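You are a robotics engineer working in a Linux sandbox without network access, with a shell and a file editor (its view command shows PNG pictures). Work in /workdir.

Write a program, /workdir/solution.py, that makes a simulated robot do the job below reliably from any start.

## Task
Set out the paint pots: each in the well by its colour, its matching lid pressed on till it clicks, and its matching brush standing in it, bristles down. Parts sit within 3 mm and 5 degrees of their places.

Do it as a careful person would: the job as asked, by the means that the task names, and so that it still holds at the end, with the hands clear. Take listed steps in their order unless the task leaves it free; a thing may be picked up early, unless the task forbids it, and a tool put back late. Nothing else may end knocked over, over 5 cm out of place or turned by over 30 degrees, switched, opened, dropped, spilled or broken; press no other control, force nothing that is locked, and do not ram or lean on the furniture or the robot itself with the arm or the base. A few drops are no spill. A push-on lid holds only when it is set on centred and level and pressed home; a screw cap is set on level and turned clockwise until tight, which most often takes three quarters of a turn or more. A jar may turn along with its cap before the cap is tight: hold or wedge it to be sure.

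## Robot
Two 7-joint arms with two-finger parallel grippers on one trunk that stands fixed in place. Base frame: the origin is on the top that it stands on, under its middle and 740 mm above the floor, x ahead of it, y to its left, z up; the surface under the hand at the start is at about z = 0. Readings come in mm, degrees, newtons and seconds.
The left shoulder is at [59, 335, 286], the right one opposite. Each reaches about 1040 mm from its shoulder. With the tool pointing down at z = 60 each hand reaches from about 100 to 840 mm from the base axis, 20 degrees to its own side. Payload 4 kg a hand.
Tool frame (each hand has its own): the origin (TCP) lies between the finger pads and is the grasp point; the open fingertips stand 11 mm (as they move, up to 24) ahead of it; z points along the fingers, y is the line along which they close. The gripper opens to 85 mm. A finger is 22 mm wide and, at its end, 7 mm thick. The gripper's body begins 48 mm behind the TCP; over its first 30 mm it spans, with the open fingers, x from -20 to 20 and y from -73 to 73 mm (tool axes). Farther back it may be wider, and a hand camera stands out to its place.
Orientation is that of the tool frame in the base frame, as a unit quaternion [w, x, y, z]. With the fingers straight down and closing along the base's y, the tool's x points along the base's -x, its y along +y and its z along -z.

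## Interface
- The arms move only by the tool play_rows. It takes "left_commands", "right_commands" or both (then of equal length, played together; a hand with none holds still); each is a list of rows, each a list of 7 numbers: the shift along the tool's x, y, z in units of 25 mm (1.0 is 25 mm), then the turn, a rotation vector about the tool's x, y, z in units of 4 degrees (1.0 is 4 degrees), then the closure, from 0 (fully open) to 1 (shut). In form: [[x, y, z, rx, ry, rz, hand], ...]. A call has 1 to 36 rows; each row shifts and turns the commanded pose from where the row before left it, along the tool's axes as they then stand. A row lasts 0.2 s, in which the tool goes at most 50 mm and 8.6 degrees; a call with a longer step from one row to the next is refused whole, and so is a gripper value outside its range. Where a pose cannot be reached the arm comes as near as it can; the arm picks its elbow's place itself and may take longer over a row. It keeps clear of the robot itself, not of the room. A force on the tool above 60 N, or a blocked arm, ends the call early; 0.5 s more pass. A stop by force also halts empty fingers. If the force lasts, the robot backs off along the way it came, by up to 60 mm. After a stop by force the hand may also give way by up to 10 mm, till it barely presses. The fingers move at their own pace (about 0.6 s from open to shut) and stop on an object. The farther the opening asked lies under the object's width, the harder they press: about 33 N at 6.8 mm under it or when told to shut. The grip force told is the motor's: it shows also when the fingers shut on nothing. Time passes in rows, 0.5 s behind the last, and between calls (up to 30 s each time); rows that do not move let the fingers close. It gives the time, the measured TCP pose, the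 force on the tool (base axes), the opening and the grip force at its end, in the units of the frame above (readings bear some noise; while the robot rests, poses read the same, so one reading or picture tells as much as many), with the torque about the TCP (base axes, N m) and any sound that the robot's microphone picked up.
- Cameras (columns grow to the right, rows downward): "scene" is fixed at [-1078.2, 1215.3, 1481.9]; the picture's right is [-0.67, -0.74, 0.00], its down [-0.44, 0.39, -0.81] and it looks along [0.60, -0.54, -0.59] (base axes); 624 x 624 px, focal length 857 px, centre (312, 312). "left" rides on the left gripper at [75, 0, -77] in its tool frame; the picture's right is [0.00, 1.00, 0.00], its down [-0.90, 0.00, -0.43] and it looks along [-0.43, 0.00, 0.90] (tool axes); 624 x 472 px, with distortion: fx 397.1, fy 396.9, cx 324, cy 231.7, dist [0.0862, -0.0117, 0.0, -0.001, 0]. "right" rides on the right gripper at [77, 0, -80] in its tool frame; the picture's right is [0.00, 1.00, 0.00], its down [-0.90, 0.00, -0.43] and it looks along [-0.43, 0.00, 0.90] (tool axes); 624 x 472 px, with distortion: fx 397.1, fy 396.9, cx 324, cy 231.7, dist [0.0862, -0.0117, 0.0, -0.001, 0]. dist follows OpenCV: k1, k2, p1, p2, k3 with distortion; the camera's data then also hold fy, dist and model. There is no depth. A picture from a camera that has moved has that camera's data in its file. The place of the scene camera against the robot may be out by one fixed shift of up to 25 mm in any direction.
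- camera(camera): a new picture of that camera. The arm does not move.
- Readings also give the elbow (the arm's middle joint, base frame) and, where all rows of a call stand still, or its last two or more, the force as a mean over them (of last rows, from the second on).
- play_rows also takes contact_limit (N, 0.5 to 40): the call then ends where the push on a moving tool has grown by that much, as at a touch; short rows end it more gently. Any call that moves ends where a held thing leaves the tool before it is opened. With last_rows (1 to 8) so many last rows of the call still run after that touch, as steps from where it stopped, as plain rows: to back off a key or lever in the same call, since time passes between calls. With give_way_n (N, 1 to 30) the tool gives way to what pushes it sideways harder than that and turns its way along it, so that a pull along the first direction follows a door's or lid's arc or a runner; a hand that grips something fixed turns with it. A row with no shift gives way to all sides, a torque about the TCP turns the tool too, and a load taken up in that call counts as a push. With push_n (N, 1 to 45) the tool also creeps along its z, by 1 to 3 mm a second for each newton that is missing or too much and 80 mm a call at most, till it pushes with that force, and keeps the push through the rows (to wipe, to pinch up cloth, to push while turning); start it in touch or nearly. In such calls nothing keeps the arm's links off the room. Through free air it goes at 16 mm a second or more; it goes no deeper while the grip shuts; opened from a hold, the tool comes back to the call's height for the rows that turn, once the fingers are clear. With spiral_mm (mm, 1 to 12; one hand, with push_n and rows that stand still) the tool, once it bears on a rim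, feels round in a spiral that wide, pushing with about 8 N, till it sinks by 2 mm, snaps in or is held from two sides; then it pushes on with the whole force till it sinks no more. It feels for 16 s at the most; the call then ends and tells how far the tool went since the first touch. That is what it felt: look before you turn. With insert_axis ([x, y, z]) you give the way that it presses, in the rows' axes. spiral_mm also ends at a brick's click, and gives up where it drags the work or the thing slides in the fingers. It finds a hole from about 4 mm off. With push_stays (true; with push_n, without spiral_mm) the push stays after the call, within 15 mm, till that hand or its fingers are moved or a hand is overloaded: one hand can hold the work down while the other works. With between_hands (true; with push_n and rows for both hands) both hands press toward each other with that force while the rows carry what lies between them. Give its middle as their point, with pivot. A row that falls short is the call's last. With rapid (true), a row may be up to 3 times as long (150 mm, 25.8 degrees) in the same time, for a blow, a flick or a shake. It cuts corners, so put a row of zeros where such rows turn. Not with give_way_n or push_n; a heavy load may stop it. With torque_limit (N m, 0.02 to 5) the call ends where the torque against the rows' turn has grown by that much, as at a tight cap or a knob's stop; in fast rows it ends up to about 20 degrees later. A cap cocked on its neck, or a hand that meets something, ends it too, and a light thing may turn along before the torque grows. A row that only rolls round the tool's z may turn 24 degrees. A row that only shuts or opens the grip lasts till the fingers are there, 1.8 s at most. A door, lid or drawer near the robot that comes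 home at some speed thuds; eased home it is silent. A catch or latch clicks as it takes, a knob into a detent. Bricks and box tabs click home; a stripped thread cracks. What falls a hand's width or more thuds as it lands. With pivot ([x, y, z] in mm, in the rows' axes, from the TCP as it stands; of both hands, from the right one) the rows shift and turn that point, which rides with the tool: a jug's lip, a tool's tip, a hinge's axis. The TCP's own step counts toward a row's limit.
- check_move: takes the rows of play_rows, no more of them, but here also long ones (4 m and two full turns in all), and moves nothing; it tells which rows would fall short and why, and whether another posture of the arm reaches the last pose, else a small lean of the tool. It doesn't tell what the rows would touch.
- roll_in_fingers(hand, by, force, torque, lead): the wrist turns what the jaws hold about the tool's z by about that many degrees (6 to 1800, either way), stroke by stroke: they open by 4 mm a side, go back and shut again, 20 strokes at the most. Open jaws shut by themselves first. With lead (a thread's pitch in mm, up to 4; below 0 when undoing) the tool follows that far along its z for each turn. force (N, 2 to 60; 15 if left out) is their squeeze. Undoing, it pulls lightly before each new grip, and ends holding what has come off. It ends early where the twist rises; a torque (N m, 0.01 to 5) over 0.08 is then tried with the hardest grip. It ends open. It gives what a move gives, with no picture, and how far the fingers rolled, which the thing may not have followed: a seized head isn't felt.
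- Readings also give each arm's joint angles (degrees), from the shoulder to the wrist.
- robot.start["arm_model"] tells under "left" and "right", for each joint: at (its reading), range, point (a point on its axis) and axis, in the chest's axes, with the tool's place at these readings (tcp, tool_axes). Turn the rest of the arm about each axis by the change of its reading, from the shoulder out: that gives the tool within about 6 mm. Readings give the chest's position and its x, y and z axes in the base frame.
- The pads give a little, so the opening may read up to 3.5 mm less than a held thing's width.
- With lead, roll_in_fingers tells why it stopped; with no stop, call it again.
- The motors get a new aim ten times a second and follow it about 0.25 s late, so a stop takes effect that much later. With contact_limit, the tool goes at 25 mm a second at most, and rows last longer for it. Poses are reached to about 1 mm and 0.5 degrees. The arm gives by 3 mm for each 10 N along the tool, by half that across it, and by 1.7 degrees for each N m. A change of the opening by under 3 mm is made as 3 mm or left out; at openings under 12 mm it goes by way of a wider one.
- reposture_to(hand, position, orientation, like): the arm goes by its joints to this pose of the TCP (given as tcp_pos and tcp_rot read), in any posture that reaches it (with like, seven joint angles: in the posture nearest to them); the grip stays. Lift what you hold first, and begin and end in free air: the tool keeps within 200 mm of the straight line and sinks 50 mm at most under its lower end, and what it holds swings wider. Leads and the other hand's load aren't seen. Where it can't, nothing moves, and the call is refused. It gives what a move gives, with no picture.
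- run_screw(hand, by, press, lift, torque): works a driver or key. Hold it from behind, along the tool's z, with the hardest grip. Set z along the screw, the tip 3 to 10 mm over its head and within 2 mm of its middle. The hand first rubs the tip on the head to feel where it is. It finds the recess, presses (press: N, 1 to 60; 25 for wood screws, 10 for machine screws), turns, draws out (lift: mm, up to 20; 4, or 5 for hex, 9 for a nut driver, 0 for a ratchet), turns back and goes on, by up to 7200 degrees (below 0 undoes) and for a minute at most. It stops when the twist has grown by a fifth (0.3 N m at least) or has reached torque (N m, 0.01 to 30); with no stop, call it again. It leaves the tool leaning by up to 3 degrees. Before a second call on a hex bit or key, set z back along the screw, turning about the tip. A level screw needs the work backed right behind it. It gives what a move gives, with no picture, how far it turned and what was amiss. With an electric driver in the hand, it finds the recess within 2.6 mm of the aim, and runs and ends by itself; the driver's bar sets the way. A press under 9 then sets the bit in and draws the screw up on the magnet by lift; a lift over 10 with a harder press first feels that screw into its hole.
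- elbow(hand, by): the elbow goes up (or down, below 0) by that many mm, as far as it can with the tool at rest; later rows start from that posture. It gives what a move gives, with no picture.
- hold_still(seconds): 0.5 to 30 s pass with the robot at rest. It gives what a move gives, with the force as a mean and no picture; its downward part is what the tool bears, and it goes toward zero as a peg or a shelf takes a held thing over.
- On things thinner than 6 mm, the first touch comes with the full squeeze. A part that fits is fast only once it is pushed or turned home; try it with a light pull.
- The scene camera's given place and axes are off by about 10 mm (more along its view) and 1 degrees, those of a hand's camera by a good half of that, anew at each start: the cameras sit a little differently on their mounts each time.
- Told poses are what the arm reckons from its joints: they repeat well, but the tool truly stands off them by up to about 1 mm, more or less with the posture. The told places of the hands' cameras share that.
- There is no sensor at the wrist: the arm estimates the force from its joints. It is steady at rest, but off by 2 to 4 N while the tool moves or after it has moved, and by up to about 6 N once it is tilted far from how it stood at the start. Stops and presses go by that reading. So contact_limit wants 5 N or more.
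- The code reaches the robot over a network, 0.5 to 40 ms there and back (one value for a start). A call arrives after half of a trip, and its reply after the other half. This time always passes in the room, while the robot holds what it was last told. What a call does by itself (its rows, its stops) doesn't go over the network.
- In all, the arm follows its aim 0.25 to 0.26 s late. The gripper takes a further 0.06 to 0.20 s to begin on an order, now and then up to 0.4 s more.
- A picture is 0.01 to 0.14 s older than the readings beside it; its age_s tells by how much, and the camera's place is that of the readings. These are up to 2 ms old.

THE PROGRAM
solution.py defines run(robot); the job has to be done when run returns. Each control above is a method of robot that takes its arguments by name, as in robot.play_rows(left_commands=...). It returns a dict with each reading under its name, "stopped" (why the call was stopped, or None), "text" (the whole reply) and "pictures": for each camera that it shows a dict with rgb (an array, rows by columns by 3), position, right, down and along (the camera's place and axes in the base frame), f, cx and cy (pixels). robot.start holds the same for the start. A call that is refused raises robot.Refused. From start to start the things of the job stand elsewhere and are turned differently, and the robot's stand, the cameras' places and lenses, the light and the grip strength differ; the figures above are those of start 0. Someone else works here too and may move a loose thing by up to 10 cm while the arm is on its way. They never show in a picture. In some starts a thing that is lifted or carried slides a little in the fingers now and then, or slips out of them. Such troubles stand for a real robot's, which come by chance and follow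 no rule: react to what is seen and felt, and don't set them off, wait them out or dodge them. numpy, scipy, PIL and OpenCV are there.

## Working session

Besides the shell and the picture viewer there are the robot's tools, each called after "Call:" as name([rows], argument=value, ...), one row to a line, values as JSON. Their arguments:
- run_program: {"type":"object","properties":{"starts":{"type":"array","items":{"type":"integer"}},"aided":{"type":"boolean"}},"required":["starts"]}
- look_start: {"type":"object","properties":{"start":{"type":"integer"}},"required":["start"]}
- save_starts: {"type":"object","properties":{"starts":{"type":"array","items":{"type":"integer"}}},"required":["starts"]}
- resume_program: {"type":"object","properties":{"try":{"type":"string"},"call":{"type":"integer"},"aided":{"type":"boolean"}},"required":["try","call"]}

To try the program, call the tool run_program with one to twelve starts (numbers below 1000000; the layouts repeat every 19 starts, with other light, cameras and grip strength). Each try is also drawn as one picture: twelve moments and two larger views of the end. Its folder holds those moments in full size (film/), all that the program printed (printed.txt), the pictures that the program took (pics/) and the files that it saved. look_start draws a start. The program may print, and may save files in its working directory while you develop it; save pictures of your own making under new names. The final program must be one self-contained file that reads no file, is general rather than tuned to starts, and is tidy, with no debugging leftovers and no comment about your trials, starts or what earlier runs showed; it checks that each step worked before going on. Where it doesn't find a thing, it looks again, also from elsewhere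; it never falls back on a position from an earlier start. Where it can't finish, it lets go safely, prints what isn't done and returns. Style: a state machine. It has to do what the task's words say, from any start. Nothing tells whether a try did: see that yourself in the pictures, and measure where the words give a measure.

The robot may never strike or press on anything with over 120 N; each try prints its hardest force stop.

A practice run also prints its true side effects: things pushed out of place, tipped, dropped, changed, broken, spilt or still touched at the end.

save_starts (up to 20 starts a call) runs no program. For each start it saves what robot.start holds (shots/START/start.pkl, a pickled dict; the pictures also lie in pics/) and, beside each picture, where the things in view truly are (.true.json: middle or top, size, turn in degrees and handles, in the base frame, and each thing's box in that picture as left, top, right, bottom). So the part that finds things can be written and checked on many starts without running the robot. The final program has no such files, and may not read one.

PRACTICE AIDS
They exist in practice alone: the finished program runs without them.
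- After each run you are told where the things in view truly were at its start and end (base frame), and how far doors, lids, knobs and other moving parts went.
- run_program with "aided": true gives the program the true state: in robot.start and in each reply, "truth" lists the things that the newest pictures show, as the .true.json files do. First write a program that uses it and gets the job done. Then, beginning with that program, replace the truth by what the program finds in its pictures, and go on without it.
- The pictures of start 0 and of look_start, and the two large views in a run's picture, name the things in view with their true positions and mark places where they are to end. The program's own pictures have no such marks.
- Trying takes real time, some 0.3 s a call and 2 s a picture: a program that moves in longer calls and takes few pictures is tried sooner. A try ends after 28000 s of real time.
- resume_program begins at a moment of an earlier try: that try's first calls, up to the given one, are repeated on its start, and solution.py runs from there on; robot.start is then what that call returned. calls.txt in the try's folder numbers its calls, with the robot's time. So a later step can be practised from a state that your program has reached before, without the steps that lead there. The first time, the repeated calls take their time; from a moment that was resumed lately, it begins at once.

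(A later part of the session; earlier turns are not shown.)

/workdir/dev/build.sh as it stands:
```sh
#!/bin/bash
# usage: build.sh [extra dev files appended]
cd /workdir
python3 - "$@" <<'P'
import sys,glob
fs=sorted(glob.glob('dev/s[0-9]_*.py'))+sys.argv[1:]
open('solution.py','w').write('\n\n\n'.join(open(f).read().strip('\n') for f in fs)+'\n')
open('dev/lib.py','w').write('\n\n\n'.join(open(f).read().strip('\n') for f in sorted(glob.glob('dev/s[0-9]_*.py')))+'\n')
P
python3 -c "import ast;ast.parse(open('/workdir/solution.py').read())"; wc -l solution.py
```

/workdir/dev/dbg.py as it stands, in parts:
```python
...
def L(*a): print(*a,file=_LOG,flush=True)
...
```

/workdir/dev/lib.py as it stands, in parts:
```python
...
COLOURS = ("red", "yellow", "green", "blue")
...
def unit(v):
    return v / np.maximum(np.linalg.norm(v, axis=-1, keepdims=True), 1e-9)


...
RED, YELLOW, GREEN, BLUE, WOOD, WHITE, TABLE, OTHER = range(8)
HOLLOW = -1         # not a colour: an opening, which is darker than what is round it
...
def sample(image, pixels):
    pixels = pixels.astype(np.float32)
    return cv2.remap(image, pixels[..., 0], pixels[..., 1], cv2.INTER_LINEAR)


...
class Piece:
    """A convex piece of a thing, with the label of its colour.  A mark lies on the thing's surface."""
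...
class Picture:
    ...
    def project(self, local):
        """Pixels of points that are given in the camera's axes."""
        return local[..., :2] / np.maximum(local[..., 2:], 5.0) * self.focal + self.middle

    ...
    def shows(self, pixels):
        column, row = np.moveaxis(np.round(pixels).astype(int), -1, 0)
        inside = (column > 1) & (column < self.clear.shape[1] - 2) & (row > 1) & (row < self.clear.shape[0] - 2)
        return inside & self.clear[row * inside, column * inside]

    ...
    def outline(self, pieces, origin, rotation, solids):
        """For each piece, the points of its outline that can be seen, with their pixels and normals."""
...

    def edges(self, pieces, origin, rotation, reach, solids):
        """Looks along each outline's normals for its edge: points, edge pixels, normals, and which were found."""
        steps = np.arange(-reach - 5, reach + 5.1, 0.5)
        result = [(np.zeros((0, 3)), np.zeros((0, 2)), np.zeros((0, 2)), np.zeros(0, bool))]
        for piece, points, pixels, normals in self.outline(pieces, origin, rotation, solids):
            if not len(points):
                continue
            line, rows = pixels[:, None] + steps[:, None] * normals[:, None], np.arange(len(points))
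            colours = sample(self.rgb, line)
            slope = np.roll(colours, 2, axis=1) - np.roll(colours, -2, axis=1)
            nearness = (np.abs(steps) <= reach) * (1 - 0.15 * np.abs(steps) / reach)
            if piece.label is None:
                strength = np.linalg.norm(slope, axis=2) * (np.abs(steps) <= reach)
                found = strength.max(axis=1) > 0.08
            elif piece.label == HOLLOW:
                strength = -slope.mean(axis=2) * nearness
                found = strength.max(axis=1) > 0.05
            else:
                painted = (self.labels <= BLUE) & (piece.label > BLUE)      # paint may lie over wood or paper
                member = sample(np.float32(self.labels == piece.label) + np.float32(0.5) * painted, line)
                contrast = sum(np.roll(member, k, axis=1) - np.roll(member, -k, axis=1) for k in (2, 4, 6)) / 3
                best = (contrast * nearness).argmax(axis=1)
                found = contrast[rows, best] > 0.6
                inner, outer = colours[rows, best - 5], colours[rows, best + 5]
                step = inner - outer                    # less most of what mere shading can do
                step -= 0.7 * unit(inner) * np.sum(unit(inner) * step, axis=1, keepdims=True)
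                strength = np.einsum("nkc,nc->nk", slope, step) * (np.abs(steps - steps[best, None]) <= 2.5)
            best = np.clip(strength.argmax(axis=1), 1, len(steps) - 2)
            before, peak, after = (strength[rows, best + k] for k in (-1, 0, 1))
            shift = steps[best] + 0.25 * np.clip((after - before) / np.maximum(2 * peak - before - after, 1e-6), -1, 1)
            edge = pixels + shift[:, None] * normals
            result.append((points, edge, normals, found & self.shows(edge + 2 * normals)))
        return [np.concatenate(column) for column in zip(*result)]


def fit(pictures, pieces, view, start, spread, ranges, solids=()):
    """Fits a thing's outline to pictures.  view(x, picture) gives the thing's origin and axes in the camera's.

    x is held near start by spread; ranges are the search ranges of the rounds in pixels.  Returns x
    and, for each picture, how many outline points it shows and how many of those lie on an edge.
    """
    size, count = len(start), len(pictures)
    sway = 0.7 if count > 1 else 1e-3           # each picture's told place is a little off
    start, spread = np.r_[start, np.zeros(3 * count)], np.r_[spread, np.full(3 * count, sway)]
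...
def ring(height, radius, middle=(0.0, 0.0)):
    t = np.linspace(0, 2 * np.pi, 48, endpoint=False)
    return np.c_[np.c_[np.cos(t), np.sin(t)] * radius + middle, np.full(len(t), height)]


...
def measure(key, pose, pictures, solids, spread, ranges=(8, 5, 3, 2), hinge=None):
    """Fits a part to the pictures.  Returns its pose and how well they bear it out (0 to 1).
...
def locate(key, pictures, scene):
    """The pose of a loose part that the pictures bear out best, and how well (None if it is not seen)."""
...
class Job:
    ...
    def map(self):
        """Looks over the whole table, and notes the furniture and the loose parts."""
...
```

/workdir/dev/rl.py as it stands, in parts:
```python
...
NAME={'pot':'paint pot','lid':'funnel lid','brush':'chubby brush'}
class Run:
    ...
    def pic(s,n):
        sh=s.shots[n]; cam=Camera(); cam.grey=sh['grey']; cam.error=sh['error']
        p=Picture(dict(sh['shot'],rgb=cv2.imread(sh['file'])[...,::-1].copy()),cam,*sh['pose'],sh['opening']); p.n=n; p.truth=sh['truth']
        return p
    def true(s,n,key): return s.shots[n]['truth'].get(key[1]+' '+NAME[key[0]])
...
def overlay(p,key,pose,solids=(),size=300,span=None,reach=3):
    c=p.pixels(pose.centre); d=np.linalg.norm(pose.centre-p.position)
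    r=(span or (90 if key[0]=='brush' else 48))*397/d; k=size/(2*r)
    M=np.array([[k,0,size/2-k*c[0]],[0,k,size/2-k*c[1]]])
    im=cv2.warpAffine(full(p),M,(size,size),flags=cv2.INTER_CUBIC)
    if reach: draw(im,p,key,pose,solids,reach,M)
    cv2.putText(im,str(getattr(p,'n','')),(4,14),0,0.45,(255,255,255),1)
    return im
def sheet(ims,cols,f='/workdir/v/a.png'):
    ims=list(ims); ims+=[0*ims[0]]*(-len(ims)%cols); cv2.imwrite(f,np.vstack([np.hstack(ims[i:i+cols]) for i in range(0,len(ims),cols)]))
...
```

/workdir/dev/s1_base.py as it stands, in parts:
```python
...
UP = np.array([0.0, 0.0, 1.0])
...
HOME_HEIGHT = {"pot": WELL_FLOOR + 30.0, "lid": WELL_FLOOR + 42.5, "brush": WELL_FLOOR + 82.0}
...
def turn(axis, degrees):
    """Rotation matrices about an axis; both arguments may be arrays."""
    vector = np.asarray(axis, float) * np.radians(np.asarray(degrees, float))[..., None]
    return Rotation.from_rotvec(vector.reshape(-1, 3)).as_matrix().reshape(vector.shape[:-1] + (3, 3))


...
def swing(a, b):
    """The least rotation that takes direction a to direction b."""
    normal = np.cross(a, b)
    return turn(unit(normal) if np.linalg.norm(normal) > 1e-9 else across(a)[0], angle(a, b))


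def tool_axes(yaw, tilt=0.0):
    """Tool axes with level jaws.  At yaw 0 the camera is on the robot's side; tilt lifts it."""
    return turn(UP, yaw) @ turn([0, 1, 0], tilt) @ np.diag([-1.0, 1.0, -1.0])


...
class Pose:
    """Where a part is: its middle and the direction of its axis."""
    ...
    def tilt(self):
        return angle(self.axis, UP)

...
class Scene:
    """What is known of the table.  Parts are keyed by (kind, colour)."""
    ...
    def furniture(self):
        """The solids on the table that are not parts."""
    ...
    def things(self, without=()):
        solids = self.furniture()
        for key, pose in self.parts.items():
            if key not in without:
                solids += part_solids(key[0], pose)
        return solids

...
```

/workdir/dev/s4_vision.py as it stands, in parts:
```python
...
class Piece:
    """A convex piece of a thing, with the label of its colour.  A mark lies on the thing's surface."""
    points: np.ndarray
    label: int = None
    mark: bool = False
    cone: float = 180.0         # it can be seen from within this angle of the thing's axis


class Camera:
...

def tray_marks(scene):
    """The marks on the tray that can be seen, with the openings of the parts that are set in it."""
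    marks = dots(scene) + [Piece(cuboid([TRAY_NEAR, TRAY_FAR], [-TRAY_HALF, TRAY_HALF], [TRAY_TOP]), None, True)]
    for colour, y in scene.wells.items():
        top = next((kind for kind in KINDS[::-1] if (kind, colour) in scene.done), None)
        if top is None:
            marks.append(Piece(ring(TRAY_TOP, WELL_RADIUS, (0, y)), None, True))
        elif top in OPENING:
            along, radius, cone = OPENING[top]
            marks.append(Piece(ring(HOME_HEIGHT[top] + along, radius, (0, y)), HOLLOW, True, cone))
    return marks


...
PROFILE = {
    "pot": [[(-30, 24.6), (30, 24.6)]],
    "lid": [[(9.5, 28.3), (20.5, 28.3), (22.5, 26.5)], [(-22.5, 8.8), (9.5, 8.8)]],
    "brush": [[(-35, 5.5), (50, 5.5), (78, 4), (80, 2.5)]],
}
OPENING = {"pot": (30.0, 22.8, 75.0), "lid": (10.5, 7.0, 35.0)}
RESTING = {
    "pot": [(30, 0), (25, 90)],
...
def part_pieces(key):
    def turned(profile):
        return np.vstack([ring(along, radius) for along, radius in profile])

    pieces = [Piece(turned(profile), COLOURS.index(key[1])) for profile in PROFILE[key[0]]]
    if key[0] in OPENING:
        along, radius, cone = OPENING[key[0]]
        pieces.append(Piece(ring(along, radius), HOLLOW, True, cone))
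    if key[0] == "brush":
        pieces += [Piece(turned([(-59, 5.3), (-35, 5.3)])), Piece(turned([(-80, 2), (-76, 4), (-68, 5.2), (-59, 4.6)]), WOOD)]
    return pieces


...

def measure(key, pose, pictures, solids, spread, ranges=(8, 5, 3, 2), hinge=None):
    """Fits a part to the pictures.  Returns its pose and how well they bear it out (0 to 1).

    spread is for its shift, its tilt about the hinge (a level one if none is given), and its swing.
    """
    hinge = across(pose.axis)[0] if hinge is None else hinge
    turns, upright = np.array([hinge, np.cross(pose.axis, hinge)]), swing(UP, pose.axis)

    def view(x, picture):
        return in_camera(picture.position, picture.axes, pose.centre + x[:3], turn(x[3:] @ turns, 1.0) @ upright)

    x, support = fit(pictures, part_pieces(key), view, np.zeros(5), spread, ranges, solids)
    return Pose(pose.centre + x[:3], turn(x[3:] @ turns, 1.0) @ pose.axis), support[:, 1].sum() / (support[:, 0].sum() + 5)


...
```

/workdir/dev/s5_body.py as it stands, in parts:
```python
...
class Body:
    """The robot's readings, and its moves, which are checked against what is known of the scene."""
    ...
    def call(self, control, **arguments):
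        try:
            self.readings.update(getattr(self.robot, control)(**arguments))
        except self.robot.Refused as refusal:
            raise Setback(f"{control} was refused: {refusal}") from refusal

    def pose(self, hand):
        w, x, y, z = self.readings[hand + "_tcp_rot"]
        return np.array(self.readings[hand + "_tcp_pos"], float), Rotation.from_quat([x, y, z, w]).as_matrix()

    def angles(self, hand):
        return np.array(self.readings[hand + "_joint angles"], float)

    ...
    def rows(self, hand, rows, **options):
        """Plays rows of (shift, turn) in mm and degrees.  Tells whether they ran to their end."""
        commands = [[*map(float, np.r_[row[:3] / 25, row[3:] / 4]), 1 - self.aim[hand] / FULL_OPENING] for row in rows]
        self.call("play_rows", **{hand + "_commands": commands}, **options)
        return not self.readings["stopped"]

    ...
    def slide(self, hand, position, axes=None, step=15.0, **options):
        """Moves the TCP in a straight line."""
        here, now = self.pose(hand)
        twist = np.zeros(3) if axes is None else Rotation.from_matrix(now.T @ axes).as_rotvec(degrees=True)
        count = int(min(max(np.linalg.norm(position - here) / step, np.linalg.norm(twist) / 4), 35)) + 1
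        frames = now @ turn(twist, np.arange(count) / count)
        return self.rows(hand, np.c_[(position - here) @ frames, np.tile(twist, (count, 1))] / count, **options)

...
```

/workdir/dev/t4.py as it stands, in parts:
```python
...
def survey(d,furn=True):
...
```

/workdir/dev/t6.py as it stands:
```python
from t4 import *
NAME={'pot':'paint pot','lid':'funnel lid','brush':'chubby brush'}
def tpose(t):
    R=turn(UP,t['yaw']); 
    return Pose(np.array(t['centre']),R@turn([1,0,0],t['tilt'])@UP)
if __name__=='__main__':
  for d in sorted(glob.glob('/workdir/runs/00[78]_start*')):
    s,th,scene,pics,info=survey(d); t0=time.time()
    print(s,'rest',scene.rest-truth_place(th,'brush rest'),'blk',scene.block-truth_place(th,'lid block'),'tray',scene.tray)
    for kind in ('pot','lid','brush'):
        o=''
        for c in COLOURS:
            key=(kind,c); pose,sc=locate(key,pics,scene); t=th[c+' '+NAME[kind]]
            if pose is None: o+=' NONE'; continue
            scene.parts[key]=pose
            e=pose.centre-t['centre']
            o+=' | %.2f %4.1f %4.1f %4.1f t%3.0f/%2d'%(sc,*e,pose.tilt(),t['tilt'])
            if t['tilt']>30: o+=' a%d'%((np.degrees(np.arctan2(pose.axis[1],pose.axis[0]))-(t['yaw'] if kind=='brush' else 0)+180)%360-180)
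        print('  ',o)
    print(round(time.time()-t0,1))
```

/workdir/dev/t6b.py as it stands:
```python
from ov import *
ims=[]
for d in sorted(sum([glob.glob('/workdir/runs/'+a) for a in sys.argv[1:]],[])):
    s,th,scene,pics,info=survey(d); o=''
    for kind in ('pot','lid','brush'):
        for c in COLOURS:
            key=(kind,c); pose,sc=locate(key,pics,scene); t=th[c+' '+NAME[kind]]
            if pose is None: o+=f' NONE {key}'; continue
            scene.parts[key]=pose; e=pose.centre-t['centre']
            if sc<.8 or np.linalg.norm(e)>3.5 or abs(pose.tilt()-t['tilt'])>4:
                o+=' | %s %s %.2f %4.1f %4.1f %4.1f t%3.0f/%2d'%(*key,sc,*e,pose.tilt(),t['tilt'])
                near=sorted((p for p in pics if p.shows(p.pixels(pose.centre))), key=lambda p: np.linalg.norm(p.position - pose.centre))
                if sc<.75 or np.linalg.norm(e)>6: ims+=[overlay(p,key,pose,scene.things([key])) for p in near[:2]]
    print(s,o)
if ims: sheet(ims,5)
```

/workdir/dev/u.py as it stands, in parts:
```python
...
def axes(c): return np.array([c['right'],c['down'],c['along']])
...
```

```bash
cd /workdir/dev; cat > t14.py <<'P'
from rl import *
import re
r=Run('009'); L={}
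for l in open(r.dir+'/log.txt'):
    m=re.match(r'\s+#(\d+) t\d+ (\w+) (\w) .*?\[([-\d. ]+)\] F',l)
    if m: L[int(m[1])]=(m[2],np.array(m[4].split(),float))
for n,s in r.shots.items():
    if n-2 in L and n>140: print(n,L[n-2][0],s['pose'][0]-L[n-2][1],end=' | ')
P
python3 t14.py; sed -n 330,345p ../runs/009_start16/calls.txt | cut -c1-300
```

```text
143 repo [0.1 0.1 0.2] | 148 play [0. 0. 0.] | 155 repo [-0.3  0.1 -0.3] | 160 play [0. 0. 0.] | 171 play [0.3 0.1 0.2] | 175 play [0.  0.  0.1] | 179 play [0. 0. 0.] | 187 repo [0.  0.4 0.2] | 191 play [0.1 0.  0.1] | 200 play [ 0.   0.  -0.2] | 204 play [0.1 0.  0. ] | 208 play [0. 0. 0.] | 215 repo [0.2 0.4 0.9] | 220 play [-0.1 -0.1  0.1] | 227 play [0. 0. 0.] | 231 play [0. 0. 0.] | 237 play [0.  0.  0.2] | 244 repo [ 0.   0.1 -0.3] | 249 play [ 0.1 -0.1  0.2] | 254 play [-0.2 -0.1 -0.2] | 259 play [-0.1 -0.2 -0.1] | 264 play [0.  0.1 0. ] | 273 play [-0.4  0.1 -0.4] | 277 play [ 0.  -0.1 -0.1] | 281 play [0.  0.1 0. ] | 288 repo [ 0.3 -0.1  0.2] | 293 play [0.  0.3 0.2] | 298 play [0.1 0.1 0.1] | 301 play [ 0.   0.  -0.3] | 310 repo [-0.2  0.1 -0.4] | 319 play [-0.1  0.1 -0.2] | 323 play [ 0.  -0.1  0. ] | 327 play [0. 0. 0.] | 334 repo [ 0.4 -0.2  0. ] | 339 play [0.  0.1 0.1] | 344 play [ 0.   0.  -0.1] | 349 play [ 0.  -0.1 -0.1] | 354 play [ 0.  -0.1  0. ] | 362 repo [-0.1 -0.1 -0.3] | 371 play [0. 0. 0.] | 376 repo [0.4 0.1 0.5] | 380 play [0. 0. 0.] | 387 repo [0.1 0.4 0.1] | 391 repo [-0.2 -0.1  0.4] | 394 repo [ 0.2 -0.3  0.2] | 399 play [-1.4 -1.3 -0.6] | 404 play [ 0.  -0.1  0. ] | 408 repo [-0.1  0.   0.1] | 411 repo [-0.2 -0.1 -0.1] | 414 repo [0.  0.  0.2] | 418 repo [ 0.  -0.1  0.4] | 421 repo [-0.3 -0.3  0.2] | 424 play [-0.1  0.2 -0.2] | 428 repo [0.  0.2 0.1] | 433 play [ 0.2  0.  -0.1] | 330 501.8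 s play_rows
331 503.5 s play_rows
332 505.8 s reposture_to
333 506.8 s hold_still
334 506.9 s camera
335 508.6 s play_rows
336 509.3 s play_rows
337 510.1 s play_rows
338 511.1 s hold_still
339 511.1 s camera
340 512.2 s play_rows
341 512.9 s play_rows
342 513.6 s play_rows
343 514.7 s hold_still
344 514.7 s camera
345 515.8 s play_rows
```

```bash
cd /workdir; cat > dev/p5.py <<'P'
def run(robot):
    np.set_printoptions(precision=2,suppress=True,linewidth=200)
    b=Body(robot,Scene()); h='left'; rng=np.random.default_rng(1)
    def repo(p,R):
        x,y,z,w=Rotation.from_matrix(R).as_quat().tolist()
        b.call('reposture_to',hand=h,position=list(map(float,p)),orientation=[w,x,y,z],like=b.angles(h).tolist())
    def err(p,R):
        q,Q=b.pose(h); return np.r_[np.linalg.norm((q-p)[:2]),abs(q-p)[2],np.linalg.norm(Rotation.from_matrix(Q.T@R).as_rotvec(degrees=True))]
    for mode in ('g1','g.5','zero','repo','g.5nr','g1nr'):
        E=[]
        for i in range(7):
            p=np.array([330,150,260.])+rng.uniform(-25,25,3); R=tool_axes(rng.uniform(20,40))
            repo(p+45*UP,R); e=[err(p+45*UP,R)]
            b.slide(h,p,R); e.append(err(p,R))
            for k in range(3):
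                q,Q=b.pose(h)
                if mode=='g1': b.slide(h,p,R)
                elif mode=='g1nr': b.slide(h,p)
                elif mode=='g.5': b.slide(h,(p+q)/2,Q@turn(Rotation.from_matrix(Q.T@R).as_rotvec(degrees=True),0.5))
                elif mode=='g.5nr': b.slide(h,(p+q)/2)
                elif mode=='zero': b.rows(h,np.zeros((1,6)))
                else: repo(p,R)
                e.append(err(p,R))
            b.rows(h,np.tile(np.r_[b.pose(h)[1].T@UP*-4,0,0,0],(4,1)),contact_limit=6); e.append(err(p-16*UP,R))
            E.append(e)
        print(mode,np.sqrt(np.mean(np.square(E),0)).T.round(2).tolist())
P
dev/build.sh dev/p5.py
```

```text
1626 solution.py
```

Call:
run_program(starts=[16], aided=true)

```text
start 16: the program ran to its end; ended at 264 s after 252 calls; force stops 0; side effects: none; picture: runs/010_start16/film.png
truly, at the start (base frame, mm): red paint pot middle [371.0, 304.0, 30.0], turned 144.0 degrees; red chubby brush middle [361.0, -411.0, 24.0], turned -122.0 degrees; yellow paint pot middle [224.0, 459.0, 30.0], turned 59.0 degrees; yellow chubby brush middle [440.0, -283.0, 24.0], turned -122.0 degrees; green paint pot middle [328.0, 425.0, 30.0], turned -81.0 degrees; green chubby brush middle [388.0, -368.0, 24.0], turned -122.0 degrees; blue paint pot middle [235.0, 240.0, 30.0], turned -43.0 degrees; blue chubby brush middle [413.0, -327.0, 24.0], turned -122.0 degrees; red funnel lid middle [444.0, 36.0, 29.0], turned -82.0 degrees; yellow funnel lid middle [465.0, -123.0, 29.0], turned -82.0 degrees; green funnel lid middle [434.0, 115.0, 29.0], turned -82.0 degrees; blue funnel lid middle [455.0, -43.0, 29.0], turned -82.0 degrees; lid block middle [450.0, -4.0, 19.0], turned -82.0 degrees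; leaflet middle [649.0, -18.0, 133.0], turned -86.0 degrees; brush rest middle [400.0, -347.0, 13.0], turned -122.0 degrees
truly, at the end (base frame, mm): red paint pot middle [371.0, 304.0, 30.0], turned 144.0 degrees; red chubby brush middle [361.0, -411.0, 24.0], turned -122.0 degrees; yellow paint pot middle [224.0, 459.0, 30.0], turned 59.0 degrees; yellow chubby brush middle [440.0, -283.0, 24.0], turned -122.0 degrees; green paint pot middle [328.0, 425.0, 30.0], turned -81.0 degrees; green chubby brush middle [388.0, -368.0, 24.0], turned -122.0 degrees; blue paint pot middle [235.0, 240.0, 30.0], turned -43.0 degrees; blue chubby brush middle [413.0, -327.0, 24.0], turned -122.0 degrees; red funnel lid middle [444.0, 36.0, 29.0], turned -82.0 degrees; yellow funnel lid middle [465.0, -123.0, 29.0], turned -82.0 degrees; green funnel lid middle [434.0, 115.0, 29.0], turned -82.0 degrees; blue funnel lid middle [455.0, -43.0, 29.0], turned -82.0 degrees; lid block middle [450.0, -4.0, 19.0], turned -82.0 degrees; leaflet middle [649.0, -18.0, 133.0], turned -86.0 degrees; brush rest middle [400.0, -347.0, 13.0], turned -122.0 degrees
g1 [[0.4, 0.56, 0.57, 0.5, 0.72, 0.59], [0.27, 0.57, 0.42, 0.25, 0.44, 0.26], [0.26, 0.38, 0.32, 0.4, 0.46, 0.37]]
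g.5 [[0.48, 0.66, 0.5, 0.41, 0.44, 0.36], [0.29, 0.71, 0.3, 0.38, 0.4, 0.25], [0.3, 0.39, 0.32, 0.29, 0.24, 0.22]]
zero [[0.37, 0.5, 0.44, 0.43, 0.43, 0.39], [0.4, 0.58, 0.4, 0.39, 0.4, 0.32], [0.29, 0.31, 0.33, 0.33, 0.33, 0.3]]
repo [[0.36, 0.55, 0.44, 0.43, 0.43, 0.34], [0.35, 0.54, 0.29, 0.21, 0.24, 0.24], [0.28, 0.33, 0.26, 0.27, 0.27, 0.26]]
g.5nr [[0.43, 0.53, 0.5, 0.43, 0.42, 0.63], [0.29, 0.58, 0.36, 0.4, 0.29, 0.45], [0.22, 0.31, 0.3, 0.3, 0.3, 0.28]]
g1nr [[0.52, 0.73, 0.5, 0.5, 0.6, 0.58], [0.47, 0.74, 0.43, 0.52, 0.6, 0.58], [0.31, 0.31, 0.29, 0.28, 0.29, 0.3]]
```

```bash
cd /workdir/dev; cat > t15.py <<'P'
from rl import *
r=Run('009'); ims=[]
for n,c in ((148,'red'),(160,'red'),(191,'yellow'),(220,'green'),(249,'blue'),(273,'blue')):
    key=('pot',c); p=r.pic(n); t=r.true(n,key)
    pose,_=measure(key,Pose(np.array(t['centre']),UP),[p],[],[3,3,3,.01,.01],(12,6,3,2)); print(pose.centre-t['centre'],_)
    ims.append(overlay(p,key,pose,size=500,span=48,reach=3))
sheet(ims,3)
P
python3 t15.py
```

```text
[0.8 0.2 0.9] 0.8782287822878229
[1.1 1.  1.9] 0.7184466019417476
[ 0.6 -0.1  0.5] 0.8090452261306532
[-0.6  0.4  0.3] 0.7135678391959799
[-1.6  0.9  1.6] 0.5503355704697986
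[-0.8  0.2  0.5] 0.6563573883161512
```

View /workdir/v/a.png

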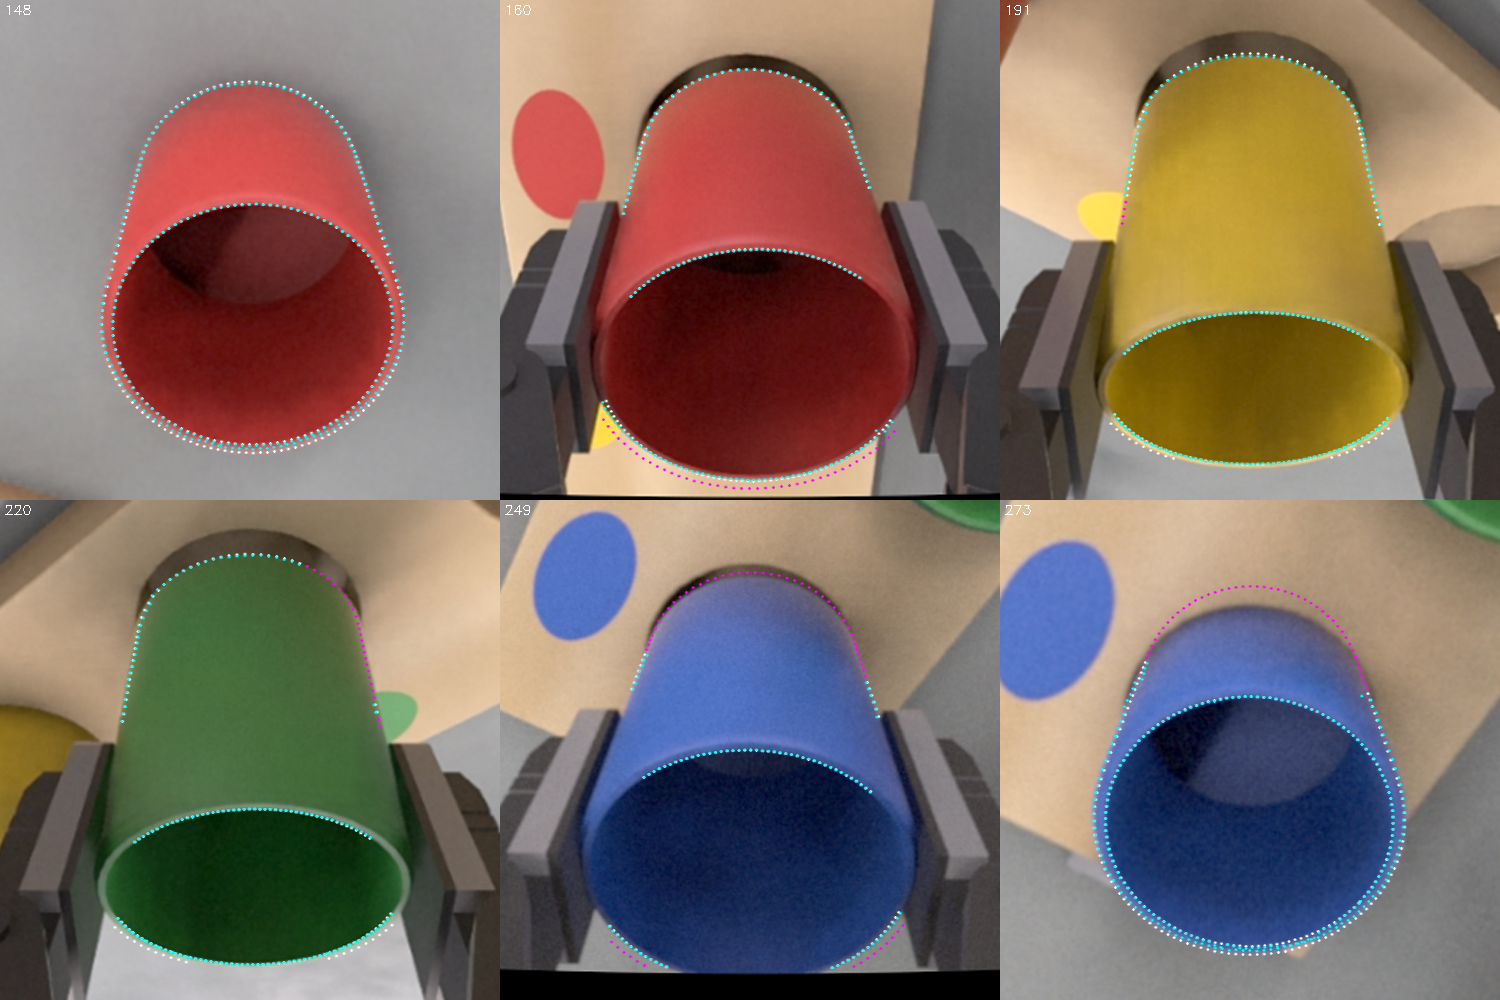

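```bash
cd /workdir/dev; python3 - <<'P'
s=open('s4_vision.py').read()
old=s[s.index("    def edges(self"):s.index("def fit(pictures")]
new='''    def edges(self, pieces, origin, rotation, reach, solids):
        """Looks along each outline's normals for its edge: points, edge pixels, normals, and which were found."""
        steps = np.arange(-reach - 5, reach + 5.1, 0.5)
        nearness = (np.abs(steps) <= reach) * (1 - 0.15 * np.abs(steps) / reach)
        result = [(np.zeros((0, 3)), np.zeros((0, 2)), np.zeros((0, 2)), np.zeros(0, bool))]
        for piece, points, pixels, normals in self.outline(pieces, origin, rotation, solids):
            if not len(points):
                continue
            line, rows = pixels[:, None] + steps[:, None] * normals[:, None], np.arange(len(points))
            colours = sum(sample(self.rgb, line + k * normals[:, None, ::-1] * [1, -1]) for k in (-1.3, 0, 1.3)) / 3
            slope = np.roll(colours, 2, axis=1) - np.roll(colours, -2, axis=1)
            least = 0.02 + 0.06 * np.linalg.norm(colours[:, len(steps) // 2], axis=1)
            strength = (-1.7 * slope.mean(axis=2) if piece.label == HOLLOW else np.linalg.norm(slope, axis=2)) * nearness
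            found = strength.max(axis=1) > least
            if piece.label not in (None, HOLLOW):
                # The edge of the piece's colour is taken.  Where there is none, as before a thing of the
                # same colour or where the surface mirrors its surroundings, any edge close by will do.
                member = np.float32(self.labels == piece.label)
                found &= (reach <= 5) & (sample(member, pixels[:, None] - [[4], [8], [14]] * normals[:, None]).max(axis=1) > 0.5)
                member = sample(member + np.float32(0.5) * ((self.labels <= BLUE) & (piece.label > BLUE)), line)
                contrast = sum(np.roll(member, k, axis=1) - np.roll(member, -k, axis=1) for k in (2, 4, 6)) / 3
                best = (contrast * nearness).argmax(axis=1)
                inner, outer = colours[rows, best - 5], colours[rows, best + 5]
                step = inner - outer                    # less most of what mere shading can do
                step -= 0.7 * unit(inner) * np.sum(unit(inner) * step, axis=1, keepdims=True)
                coloured = contrast[rows, best] > 0.6
                strength[coloured] = (np.einsum("nkc,nc->nk", slope, step) * (np.abs(steps - steps[best, None]) <= 2.5))[coloured]
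                found |= coloured
            best = np.clip(strength.argmax(axis=1), 1, len(steps) - 2)
            before, peak, after = (strength[rows, best + k] for k in (-1, 0, 1))
            shift = steps[best] + 0.25 * np.clip((after - before) / np.maximum(2 * peak - before - after, 1e-6), -1, 1)
            edge = pixels + shift[:, None] * normals
            result.append((points, edge, normals, found & self.shows(edge + 2 * normals)))
        return [np.concatenate(column) for column in zip(*result)]


'''
s=s.replace(old,new)
open('s4_vision.py','w').write(s)
P
./build.sh; cat > t16.py <<'P'
from rl import *
import lib
from scipy.optimize import least_squares
r=Run('009')
kind=sys.argv[1]
if kind=='pot':
    L=[(143,'red'),(148,'red'),(155,'red'),(175,'yellow'),(179,'yellow'),(187,'yellow'),(191,'yellow'),(204,'green'),(208,'green'),(215,'green'),(220,'green'),(231,'blue'),(237,'blue'),(244,'blue'),(249,'blue')]
    names='R s_top r_top s_bot r_bot s_o r_o'.split(); q=np.array([24.8,28.8,23.8,-29,24,30,22.8]); sq=np.array([1,1,1,1,1,.5,1])
    def shape(q): return [([(-30,q[4]),(q[3],q[0]),(q[1],q[0]),(30,q[2])],0),([(q[5],q[6])],HOLLOW)]
else:
    L=[(277,'red'),(281,'red'),(323,'yellow'),(327,'yellow'),(376,'green'),(380,'green'),(344,'yellow'),(354,'yellow'),(310,'red'),(362,'yellow'),(319,'red'),(371,'yellow')]
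    names='R s_top r_top s_bot r_m s_h r_h'.split(); q=np.array([28.3,21,27,9.5,18.75,11.5,7.25]); sq=np.ones(7)
    def shape(q): return [([(q[3],q[0]),(q[1],q[0]),(22.5,q[2])],0),([(22.5,q[4])],None),([(q[5],q[6])],HOLLOW)]
P=[r.pic(n) for n,c in L]; C=[np.array(r.true(n,(kind,c))['centre']) for n,c in L]
cam=[0 if r.shots[n]['hand']=='left' else 1 for n,c in L]
def body(pr): return np.vstack([ring(*c) for c in pr])
q0=q.copy(); x=np.r_[q,0,0,np.zeros(3*len(L))]
def origin(x,i):
    p=P[i]; return p.axes@(C[i]+x[9+3*i:12+3*i]-p.position)+[0,0,x[7+cam[i]]]
for reach in (8,5,3,2,2):
    E=[]
    for i,p in enumerate(P):
        for j,(pr,lab) in enumerate(shape(x[:7])):
            if reach>5 and lab is None: continue
            pc=Piece(body(pr),COLOURS.index(L[i][1]) if lab==0 else lab)
            _,e,nn,f=p.edges([pc],origin(x,i),p.axes,reach,[]); E.append((i,j,e[f],nn[f]))
    def res(x):
        S=[body(pr) for pr,_ in shape(x[:7])]
        return np.concatenate([(P[i].project(origin(x,i)+S[j]@P[i].axes.T)@nn.T).max(0)-np.sum(e*nn,1) for i,j,e,nn in E])
    def f(x):
        m=res(x); m=np.sign(m)*np.sqrt(np.log1p((m/.6)**2))
        return np.r_[m,(x[:7]-q0)/sq*2,x[7:9],(x[9:].reshape(-1,3)/[1.5,1.5,.15]).ravel()*2]
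    x=least_squares(f,x,max_nfev=8).x
print(dict(zip(names,x[:7].round(2).tolist())),x[7:9],np.median(np.abs(res(x)))); print(x[9:].reshape(-1,3).T)
P
python3 t16.py pot; python3 t16.py lid
```

```text
1599 solution.py
{'R': 24.74, 's_top': 27.87, 'r_top': 23.37, 's_bot': -27.86, 'r_bot': 23.44, 's_o': 30.33, 'r_o': 22.81} [-0.6 -1. ] 0.18721767368441533
[[ 0.3  0.9  0.6  1.   1.3  1.2  0.7  1.   0.3  0.1 -0.3  0.1 -1.6 -1.6 -1.2]
 [-0.6 -0.1  0.6  0.1 -0.5 -0.1  0.  -0.5 -0.9  0.   0.  -0.2 -0.  -0.1  0.3]
 [-0.   0.2  0.3 -0.  -0.1 -0.   0.  -0.  -0.  -0.3 -0.1 -0.   0.  -0.   0. ]]
{'R': 28.19, 's_top': 21.52, 'r_top': 27.22, 's_bot': 9.24, 'r_m': 18.79, 's_h': 11.61, 'r_h': 7.27} [-0.8 -1.2] 0.12648617123574724
[[-0.7 -0.9 -1.2 -0.9 -0.  -0.3 -1.3 -1.8 -1.3 -1.4 -1.  -1.1]
 [ 0.3  0.5  0.5  0.8  0.6  0.5  0.8  0.4  0.1  0.8  0.6  0.3]
 [-0.   0.  -0.  -0.   0.  -0.   0.1  0.   0.   0.  -0.1 -0.1]]
```

```bash
cd /workdir/dev; python3 - <<'P'
def sub(f,*pairs):
    s=open(f).read()
    for a,b in pairs:
        assert s.count(a)==1,(f,a,s.count(a))
        s=s.replace(a,b)
    open(f,'w').write(s)
open('ed.py','w').write('''def sub(f,*pairs):
    f='/workdir/dev/'+f; s=open(f).read()
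    for a,b in pairs:
        assert s.count(a)==1,(f,a,s.count(a))
        s=s.replace(a,b)
    open(f,'w').write(s)
def between(f,a,b,new):
    f='/workdir/dev/'+f; s=open(f).read(); i=s.index(a); j=s.index(b,i+1) if b else len(s)
    open(f,'w').write(s[:i]+new+s[j:])
''')
sub('s4_vision.py',
('''    cone: float = 180.0         # it can be seen from within this angle of the thing's axis
''','''    cone: float = 180.0         # it can be seen from within this angle of the thing's axis
    reach: float = np.inf       # a faint edge is looked for within so many pixels only
'''),
('self.outline(pieces, origin, rotation, solids):\n            if not len(points):','self.outline(pieces, origin, rotation, solids):\n            if not len(points) or reach > piece.reach:'),
('''        elif top in OPENING:
            along, radius, cone = OPENING[top]
            marks.append(Piece(ring(HOME_HEIGHT[top] + along, radius, (0, y)), HOLLOW, True, cone))
''','''        else:
            marks += openings(top, HOME_HEIGHT[top], (0, y))
'''),
('''def tray_marks(scene):''','''def openings(kind, height=0.0, middle=(0.0, 0.0)):
    """The marks on an upright part: a pot's opening, or the hole and the mouth of a lid's funnel."""
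    circles = {"pot": [(30.2, 22.8, HOLLOW, 75, np.inf)], "lid": [(11.6, 7.3, HOLLOW, 42, np.inf), (22.5, 18.8, None, 70, 5)]}
    return [Piece(ring(height + along, radius, middle), label, True, cone, reach)
            for along, radius, label, cone, reach in circles.get(kind, [])]


def tray_marks(scene):'''),
('''    "pot": [[(-30, 24.6), (30, 24.6)]],
    "lid": [[(9.5, 28.3), (20.5, 28.3), (22.5, 26.5)], [(-22.5, 8.8), (9.5, 8.8)]],''','''    "pot": [[(-30, 23.4), (-27.9, 24.75), (27.9, 24.75), (30, 23.4)]],
    "lid": [[(9.3, 28.2), (21.5, 28.2), (22.5, 27.2)], [(-22.5, 8.8), (9.3, 8.8)]],'''),
('''OPENING = {"pot": (30.0, 22.8, 75.0), "lid": (10.5, 7.0, 35.0)}
''',''),
('''for profile in PROFILE[key[0]]]
    if key[0] in OPENING:
        along, radius, cone = OPENING[key[0]]
        pieces.append(Piece(ring(along, radius), HOLLOW, True, cone))
''','''for profile in PROFILE[key[0]]] + openings(key[0])
'''),
('''ranges=(8, 5, 3, 2), hinge=None):''','''ranges=(8, 5, 3, 2), hinge=None, squeeze=0.0):'''),
('''    spread is for its shift, its tilt about the hinge (a level one if none is given), and its swing.
''','''    spread is for its shift, its tilt about the hinge (a level one if none is given), and its swing.
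    squeeze is the share by which the fingers make it narrower along the hinge.
'''),
('''np.cross(pose.axis, hinge)]), swing(UP, pose.axis)
''','''np.cross(pose.axis, hinge)]), swing(UP, pose.axis)
    upright -= squeeze * np.outer(hinge, hinge @ upright)
'''))
P
./build.sh; cat > t17.py <<'P'
from rl import *
r=Run(sys.argv[1]); last=None
for who,key,pose,res,pics in r.d['mlog']:
    ns=[n for n,_ in pics]
    if (who,ns)==last: continue
    last=(who,ns); P=[r.pic(n) for n in ns]
    for p,(n,q) in zip(P,pics): p.position=q
    pose=Pose(**pose); t=r.true(ns[-1],key); sol=r.scene.furniture()[:2] if key[0]=='pot' else []
    if who=='inspect':
        sq=max(1-P[0].opening/56.7,0) if key[0]=='lid' else 0
        a,s=measure(key,pose,P,[],[3,3,3,5,1],(12,8,5,3,2),P[0].tool[:,1],sq)
    else: a,s=measure(key,pose,P,sol,[4,4,3,3,3],(12,6,3,2))
    print(who,key,ns,'err',a.centre-t['centre'],f'tilt {a.tilt():.1f}',t['tilt'],f'score {s:.2f} was {res[1]:.2f}')
P
python3 t17.py 009; python3 t6b.py '00[78]_start*' 2>&1 | tail -20 | cut -c1-220
```

```text
1604 solution.py
find ('pot', 'red') [91] err [ 0.8 -0.7  0. ] tilt 0.3 0 score 0.96 was 0.96
find ('pot', 'red') [143] err [ 0.1 -0.7  0.5] tilt 0.2 0 score 0.96 was 0.96
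pick ('pot', 'red') [143, 148] err [ 0.4 -0.2  0.9] tilt 0.2 0 score 0.99 was 0.91
inspect ('pot', 'red') [155] err [-0.5  1.2  1.3] tilt 0.6 0 score 0.89 was 0.70
inspect ('pot', 'red') [160] err [0.1 1.2 1.9] tilt 0.6 1 score 0.93 was 0.72
is_home ('pot', 'red') [171] err [-0.4  0.6  1.7] tilt 0.9 0 score 0.81 was 0.80
find ('pot', 'yellow') [175] err [1.  0.3 0.5] tilt 0.1 0 score 0.96 was 0.96
pick ('pot', 'yellow') [175, 179] err [ 1.3 -0.1  0.4] tilt 0.0 0 score 0.98 was 0.89
inspect ('pot', 'yellow') [187] err [0.3 0.1 0.2] tilt 0.2 0 score 0.97 was 0.76
inspect ('pot', 'yellow') [191] err [-0.   0.3  0.3] tilt 0.2 0 score 0.96 was 0.80
is_home ('pot', 'yellow') [200] err [0.  0.5 0.4] tilt 0.1 0 score 0.92 was 0.77
find ('pot', 'green') [204] err [ 1.2 -0.4  0.4] tilt 0.2 0 score 0.95 was 0.96
pick ('pot', 'green') [204, 208] err [ 1.  -0.8  0.6] tilt 0.1 0 score 0.98 was 0.91
inspect ('pot', 'green') [215] err [-0.3  0.1 -0.3] tilt 0.3 0 score 0.94 was 0.77
inspect ('pot', 'green') [220] err [-0.9 -0.2 -0.1] tilt 0.4 0 score 0.88 was 0.70
is_home ('pot', 'green') [227] err [-0.  -0.5  0.2] tilt 0.2 0 score 0.88 was 0.74
find ('pot', 'blue') [231] err [ 0.3 -0.3  0.4] tilt 0.4 0 score 0.96 was 0.96
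pick ('pot', 'blue') [231, 237] err [-0.8  0.1  0.5] tilt 0.1 0 score 0.98 was 0.88
inspect ('pot', 'blue') [244] err [-1.6 -0.3 -0.8] tilt 0.1 0 score 0.90 was 0.83
inspect ('pot', 'blue') [249] err [-0.4 -1.1 -0.6] tilt 1.9 0 score 0.70 was 0.54
inspect ('pot', 'blue') [254] err [-1.8  0.1  0.6] tilt 1.8 3 score 0.90 was 0.62
inspect ('pot', 'blue') [259] err [-0.2 -0.9  0.1] tilt 1.3 1 score 0.67 was 0.55
inspect ('pot', 'blue') [264] err [-1.4  0.3 -0.2] tilt 1.1 2 score 0.73 was 0.67
is_home ('pot', 'blue') [273] err [-1.1  0.2 -0.1] tilt 0.2 0 score 0.96 was 0.88
find ('lid', 'red') [277] err [-1.2  0.5  1. ] tilt 0.2 0 score 0.88 was 0.90
pick ('lid', 'red') [277, 281] err [-0.9  0.6  1. ] tilt 0.3 0 score 0.87 was 0.87
inspect ('lid', 'red') [288] err [-0.5  0.2 -0.2] tilt 0.5 0 score 0.88 was 0.73
inspect ('lid', 'red') [293] err [-0.   0.3  0.6] tilt 3.4 4 score 0.83 was 0.64
inspect ('lid', 'red') [298] err [-0.   0.5  0.4] tilt 1.4 1 score 0.84 was 0.56
inspect ('lid', 'red') [301] err [-0.1 -0.1  0.6] tilt 0.8 1 score 0.83 was 0.60
press ('lid', 'red') [310] err [0.5 0.2 1.2] tilt 0.3 0 score 0.85 was 0.75
is_home ('lid', 'red') [319] err [0.5 0.5 0.6] tilt 0.1 0 score 0.77 was 0.62
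find ('lid', 'yellow') [323] err [-0.9  0.8  0.7] tilt 0.4 0 score 0.83 was 0.90
pick ('lid', 'yellow') [323, 327] err [-0.7  1.   1. ] tilt 0.3 0 score 0.82 was 0.94
inspect ('lid', 'yellow') [334] err [-0.5 -0.4 -0.1] tilt 0.6 0 score 0.85 was 0.74
inspect ('lid', 'yellow') [339] err [0.  0.1 1. ] tilt 3.9 4 score 0.84 was 0.66
inspect ('lid', 'yellow') [344] err [0.2 0.8 1.1] tilt 0.2 0 score 0.79 was 0.58
inspect ('lid', 'yellow') [349] err [0.4 0.1 1.1] tilt 2.8 3 score 0.80 was 0.62
inspect ('lid', 'yellow') [354] err [-0.4  0.4  1. ] tilt 0.4 0 score 0.76 was 0.58
press ('lid', 'yellow') [362] err [-0.1  1.   1. ] tilt 0.1 0 score 0.76 was 0.69
is_home ('lid', 'yellow') [371] err [0.1 0.6 0.7] tilt 0.1 0 score 0.76 was 0.61
find ('lid', 'green') [376] err [-0.7  0.3  1.1] tilt 0.3 0 score 0.89 was 0.84
pick ('lid', 'green') [376, 380] err [ 0.2  0.5 -0.9] tilt 9.9 0 score 0.54 was 0.83
inspect ('lid', 'green') [387] err [-0.8  0.3 -0.6] tilt 8.7 9 score 0.85 was 0.56
inspect ('lid', 'green') [391] err [-0.6  0.4 -0.2] tilt 10.2 10 score 0.86 was 0.65
inspect ('lid', 'green') [394] err [-1.4  0.2 -0.6] tilt 22.4 23 score 0.83 was 0.63
inspect ('lid', 'green') [399] err [-0.9  0.1 -0. ] tilt 34.8 35 score 0.86 was 0.30
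inspect ('lid', 'green') [404] err [  3.9   2.  -19.6] tilt 0.9 39 score 0.20 was 0.12
inspect ('lid', 'green') [408] err [ -3.1  -2.5 -10.9] tilt 1.8 39 score 0.12 was 0.14
inspect ('lid', 'green') [411] err [ -3.4  -1.3 -11.3] tilt 2.6 39 score 0.10 was 0.15
inspect ('lid', 'green') [414] err [ -4.4  -1.1 -10.7] tilt 2.8 39 score 0.12 was 0.15
inspect ('lid', 'green') [418] err [-0.6  0.6 -0.5] tilt 0.1 1 score 0.75 was 0.55
inspect ('lid', 'green') [421] err [ 2.   7.2 -3.7] tilt 1.3 3 score 0.67 was 0.69
inspect ('lid', 'green') [424] err [-1.4  5.5 -0.6] tilt 4.8 4 score 0.38 was 0.35
inspect ('lid', 'green') [428] err [ 2.2  7.2 -3.2] tilt 0.4 4 score 0.66 was 0.69
inspect ('lid', 'green') [433] err [-1.4  3.9 -1. ] tilt 4.0 4 score 0.39 was 0.35
0 
7  | lid green 0.78 -0.7 -0.4  0.2 t  2/ 0 | brush blue 0.90 -3.1  1.0  1.3 t 90/90
1  | lid green 0.86  0.7  4.0 -8.8 t 54/90
10  | pot green 0.51 -1.8 -0.5  0.1 t  0/ 0
2 
3 
4 
5 
6  | brush red 0.89 -38.0 -25.7  0.1 t 89/90
8  | lid green 0.76 -1.2 -0.6  0.0 t  1/ 0
9 
```

```bash
cd /workdir/dev; cat t6b.py; cat > t18.py <<'P'
from rl import *
import t4,t6
from ov import overlay as ov2
r=Run('009'); key=('lid','green'); p=r.pic(380); pose=Pose(np.array([434.2,115.6,29.8]),UP)
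ims=[overlay(p,key,pose,size=400,span=40,reach=k) for k in (12,6,3)]
for d,key in (('008_start10',('pot','green')),('008_start6',('brush','red')),('008_start1',('lid','green'))):
    s,th,scene,pics,info=t4.survey('/workdir/runs/'+d)
    pose,sc=t6.locate(key,pics,scene); print(pose,sc,th[key[1]+' '+NAME[key[0]]])
    near=sorted((p for p in pics if p.shows(p.pixels(pose.centre))), key=lambda p: np.linalg.norm(p.position - pose.centre))
    ims+=[ov2(p,key,pose,scene.things([key]),size=400,reach=2) for p in near[:3]]; ims+=[0*ims[0]]*(-len(ims)%3)
sheet(ims,3)
P
python3 t18.py
```

```text
from ov import *
ims=[]
for d in sorted(sum([glob.glob('/workdir/runs/'+a) for a in sys.argv[1:]],[])):
    s,th,scene,pics,info=survey(d); o=''
    for kind in ('pot','lid','brush'):
        for c in COLOURS:
            key=(kind,c); pose,sc=locate(key,pics,scene); t=th[c+' '+NAME[kind]]
            if pose is None: o+=f' NONE {key}'; continue
            scene.parts[key]=pose; e=pose.centre-t['centre']
            if sc<.8 or np.linalg.norm(e)>3.5 or abs(pose.tilt()-t['tilt'])>4:
                o+=' | %s %s %.2f %4.1f %4.1f %4.1f t%3.0f/%2d'%(*key,sc,*e,pose.tilt(),t['tilt'])
                near=sorted((p for p in pics if p.shows(p.pixels(pose.centre))), key=lambda p: np.linalg.norm(p.position - pose.centre))
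                if sc<.75 or np.linalg.norm(e)>6: ims+=[overlay(p,key,pose,scene.things([key])) for p in near[:2]]
    print(s,o)
if ims: sheet(ims,5)
Pose(centre=array([ 85.2, 442.5,  30.1]), axis=array([0., 0., 1.])) 0.5131578947368421 {'name': 'green paint pot', 'centre': [87.0, 443.0, 30.0], 'size': [50.0, 50.0, 60.0], 'yaw': 58.0, 'tilt': 0, 'foot_top_z': [0.0, 60.0]}
Pose(centre=array([ 211. , -577.7,   24.1]), axis=array([0.8, 0.6, 0. ])) 0.8931297709923665 {'name': 'red chubby brush', 'centre': [249.0, -552.0, 24.0], 'size': [11.0, 11.0, 160.0], 'yaw': -55.0, 'tilt': 90, 'foot_top_z': [18.0, 31.0]}
Pose(centre=array([305.7, 107. ,  20.2]), axis=array([-0.2,  0.8,  0.6])) 0.8639455782312925 {'name': 'green funnel lid', 'centre': [305.0, 103.0, 29.0], 'size': [57.0, 57.0, 45.0], 'yaw': -172.0, 'tilt': 90, 'foot_top_z': [-11.0, 68.0]}
```

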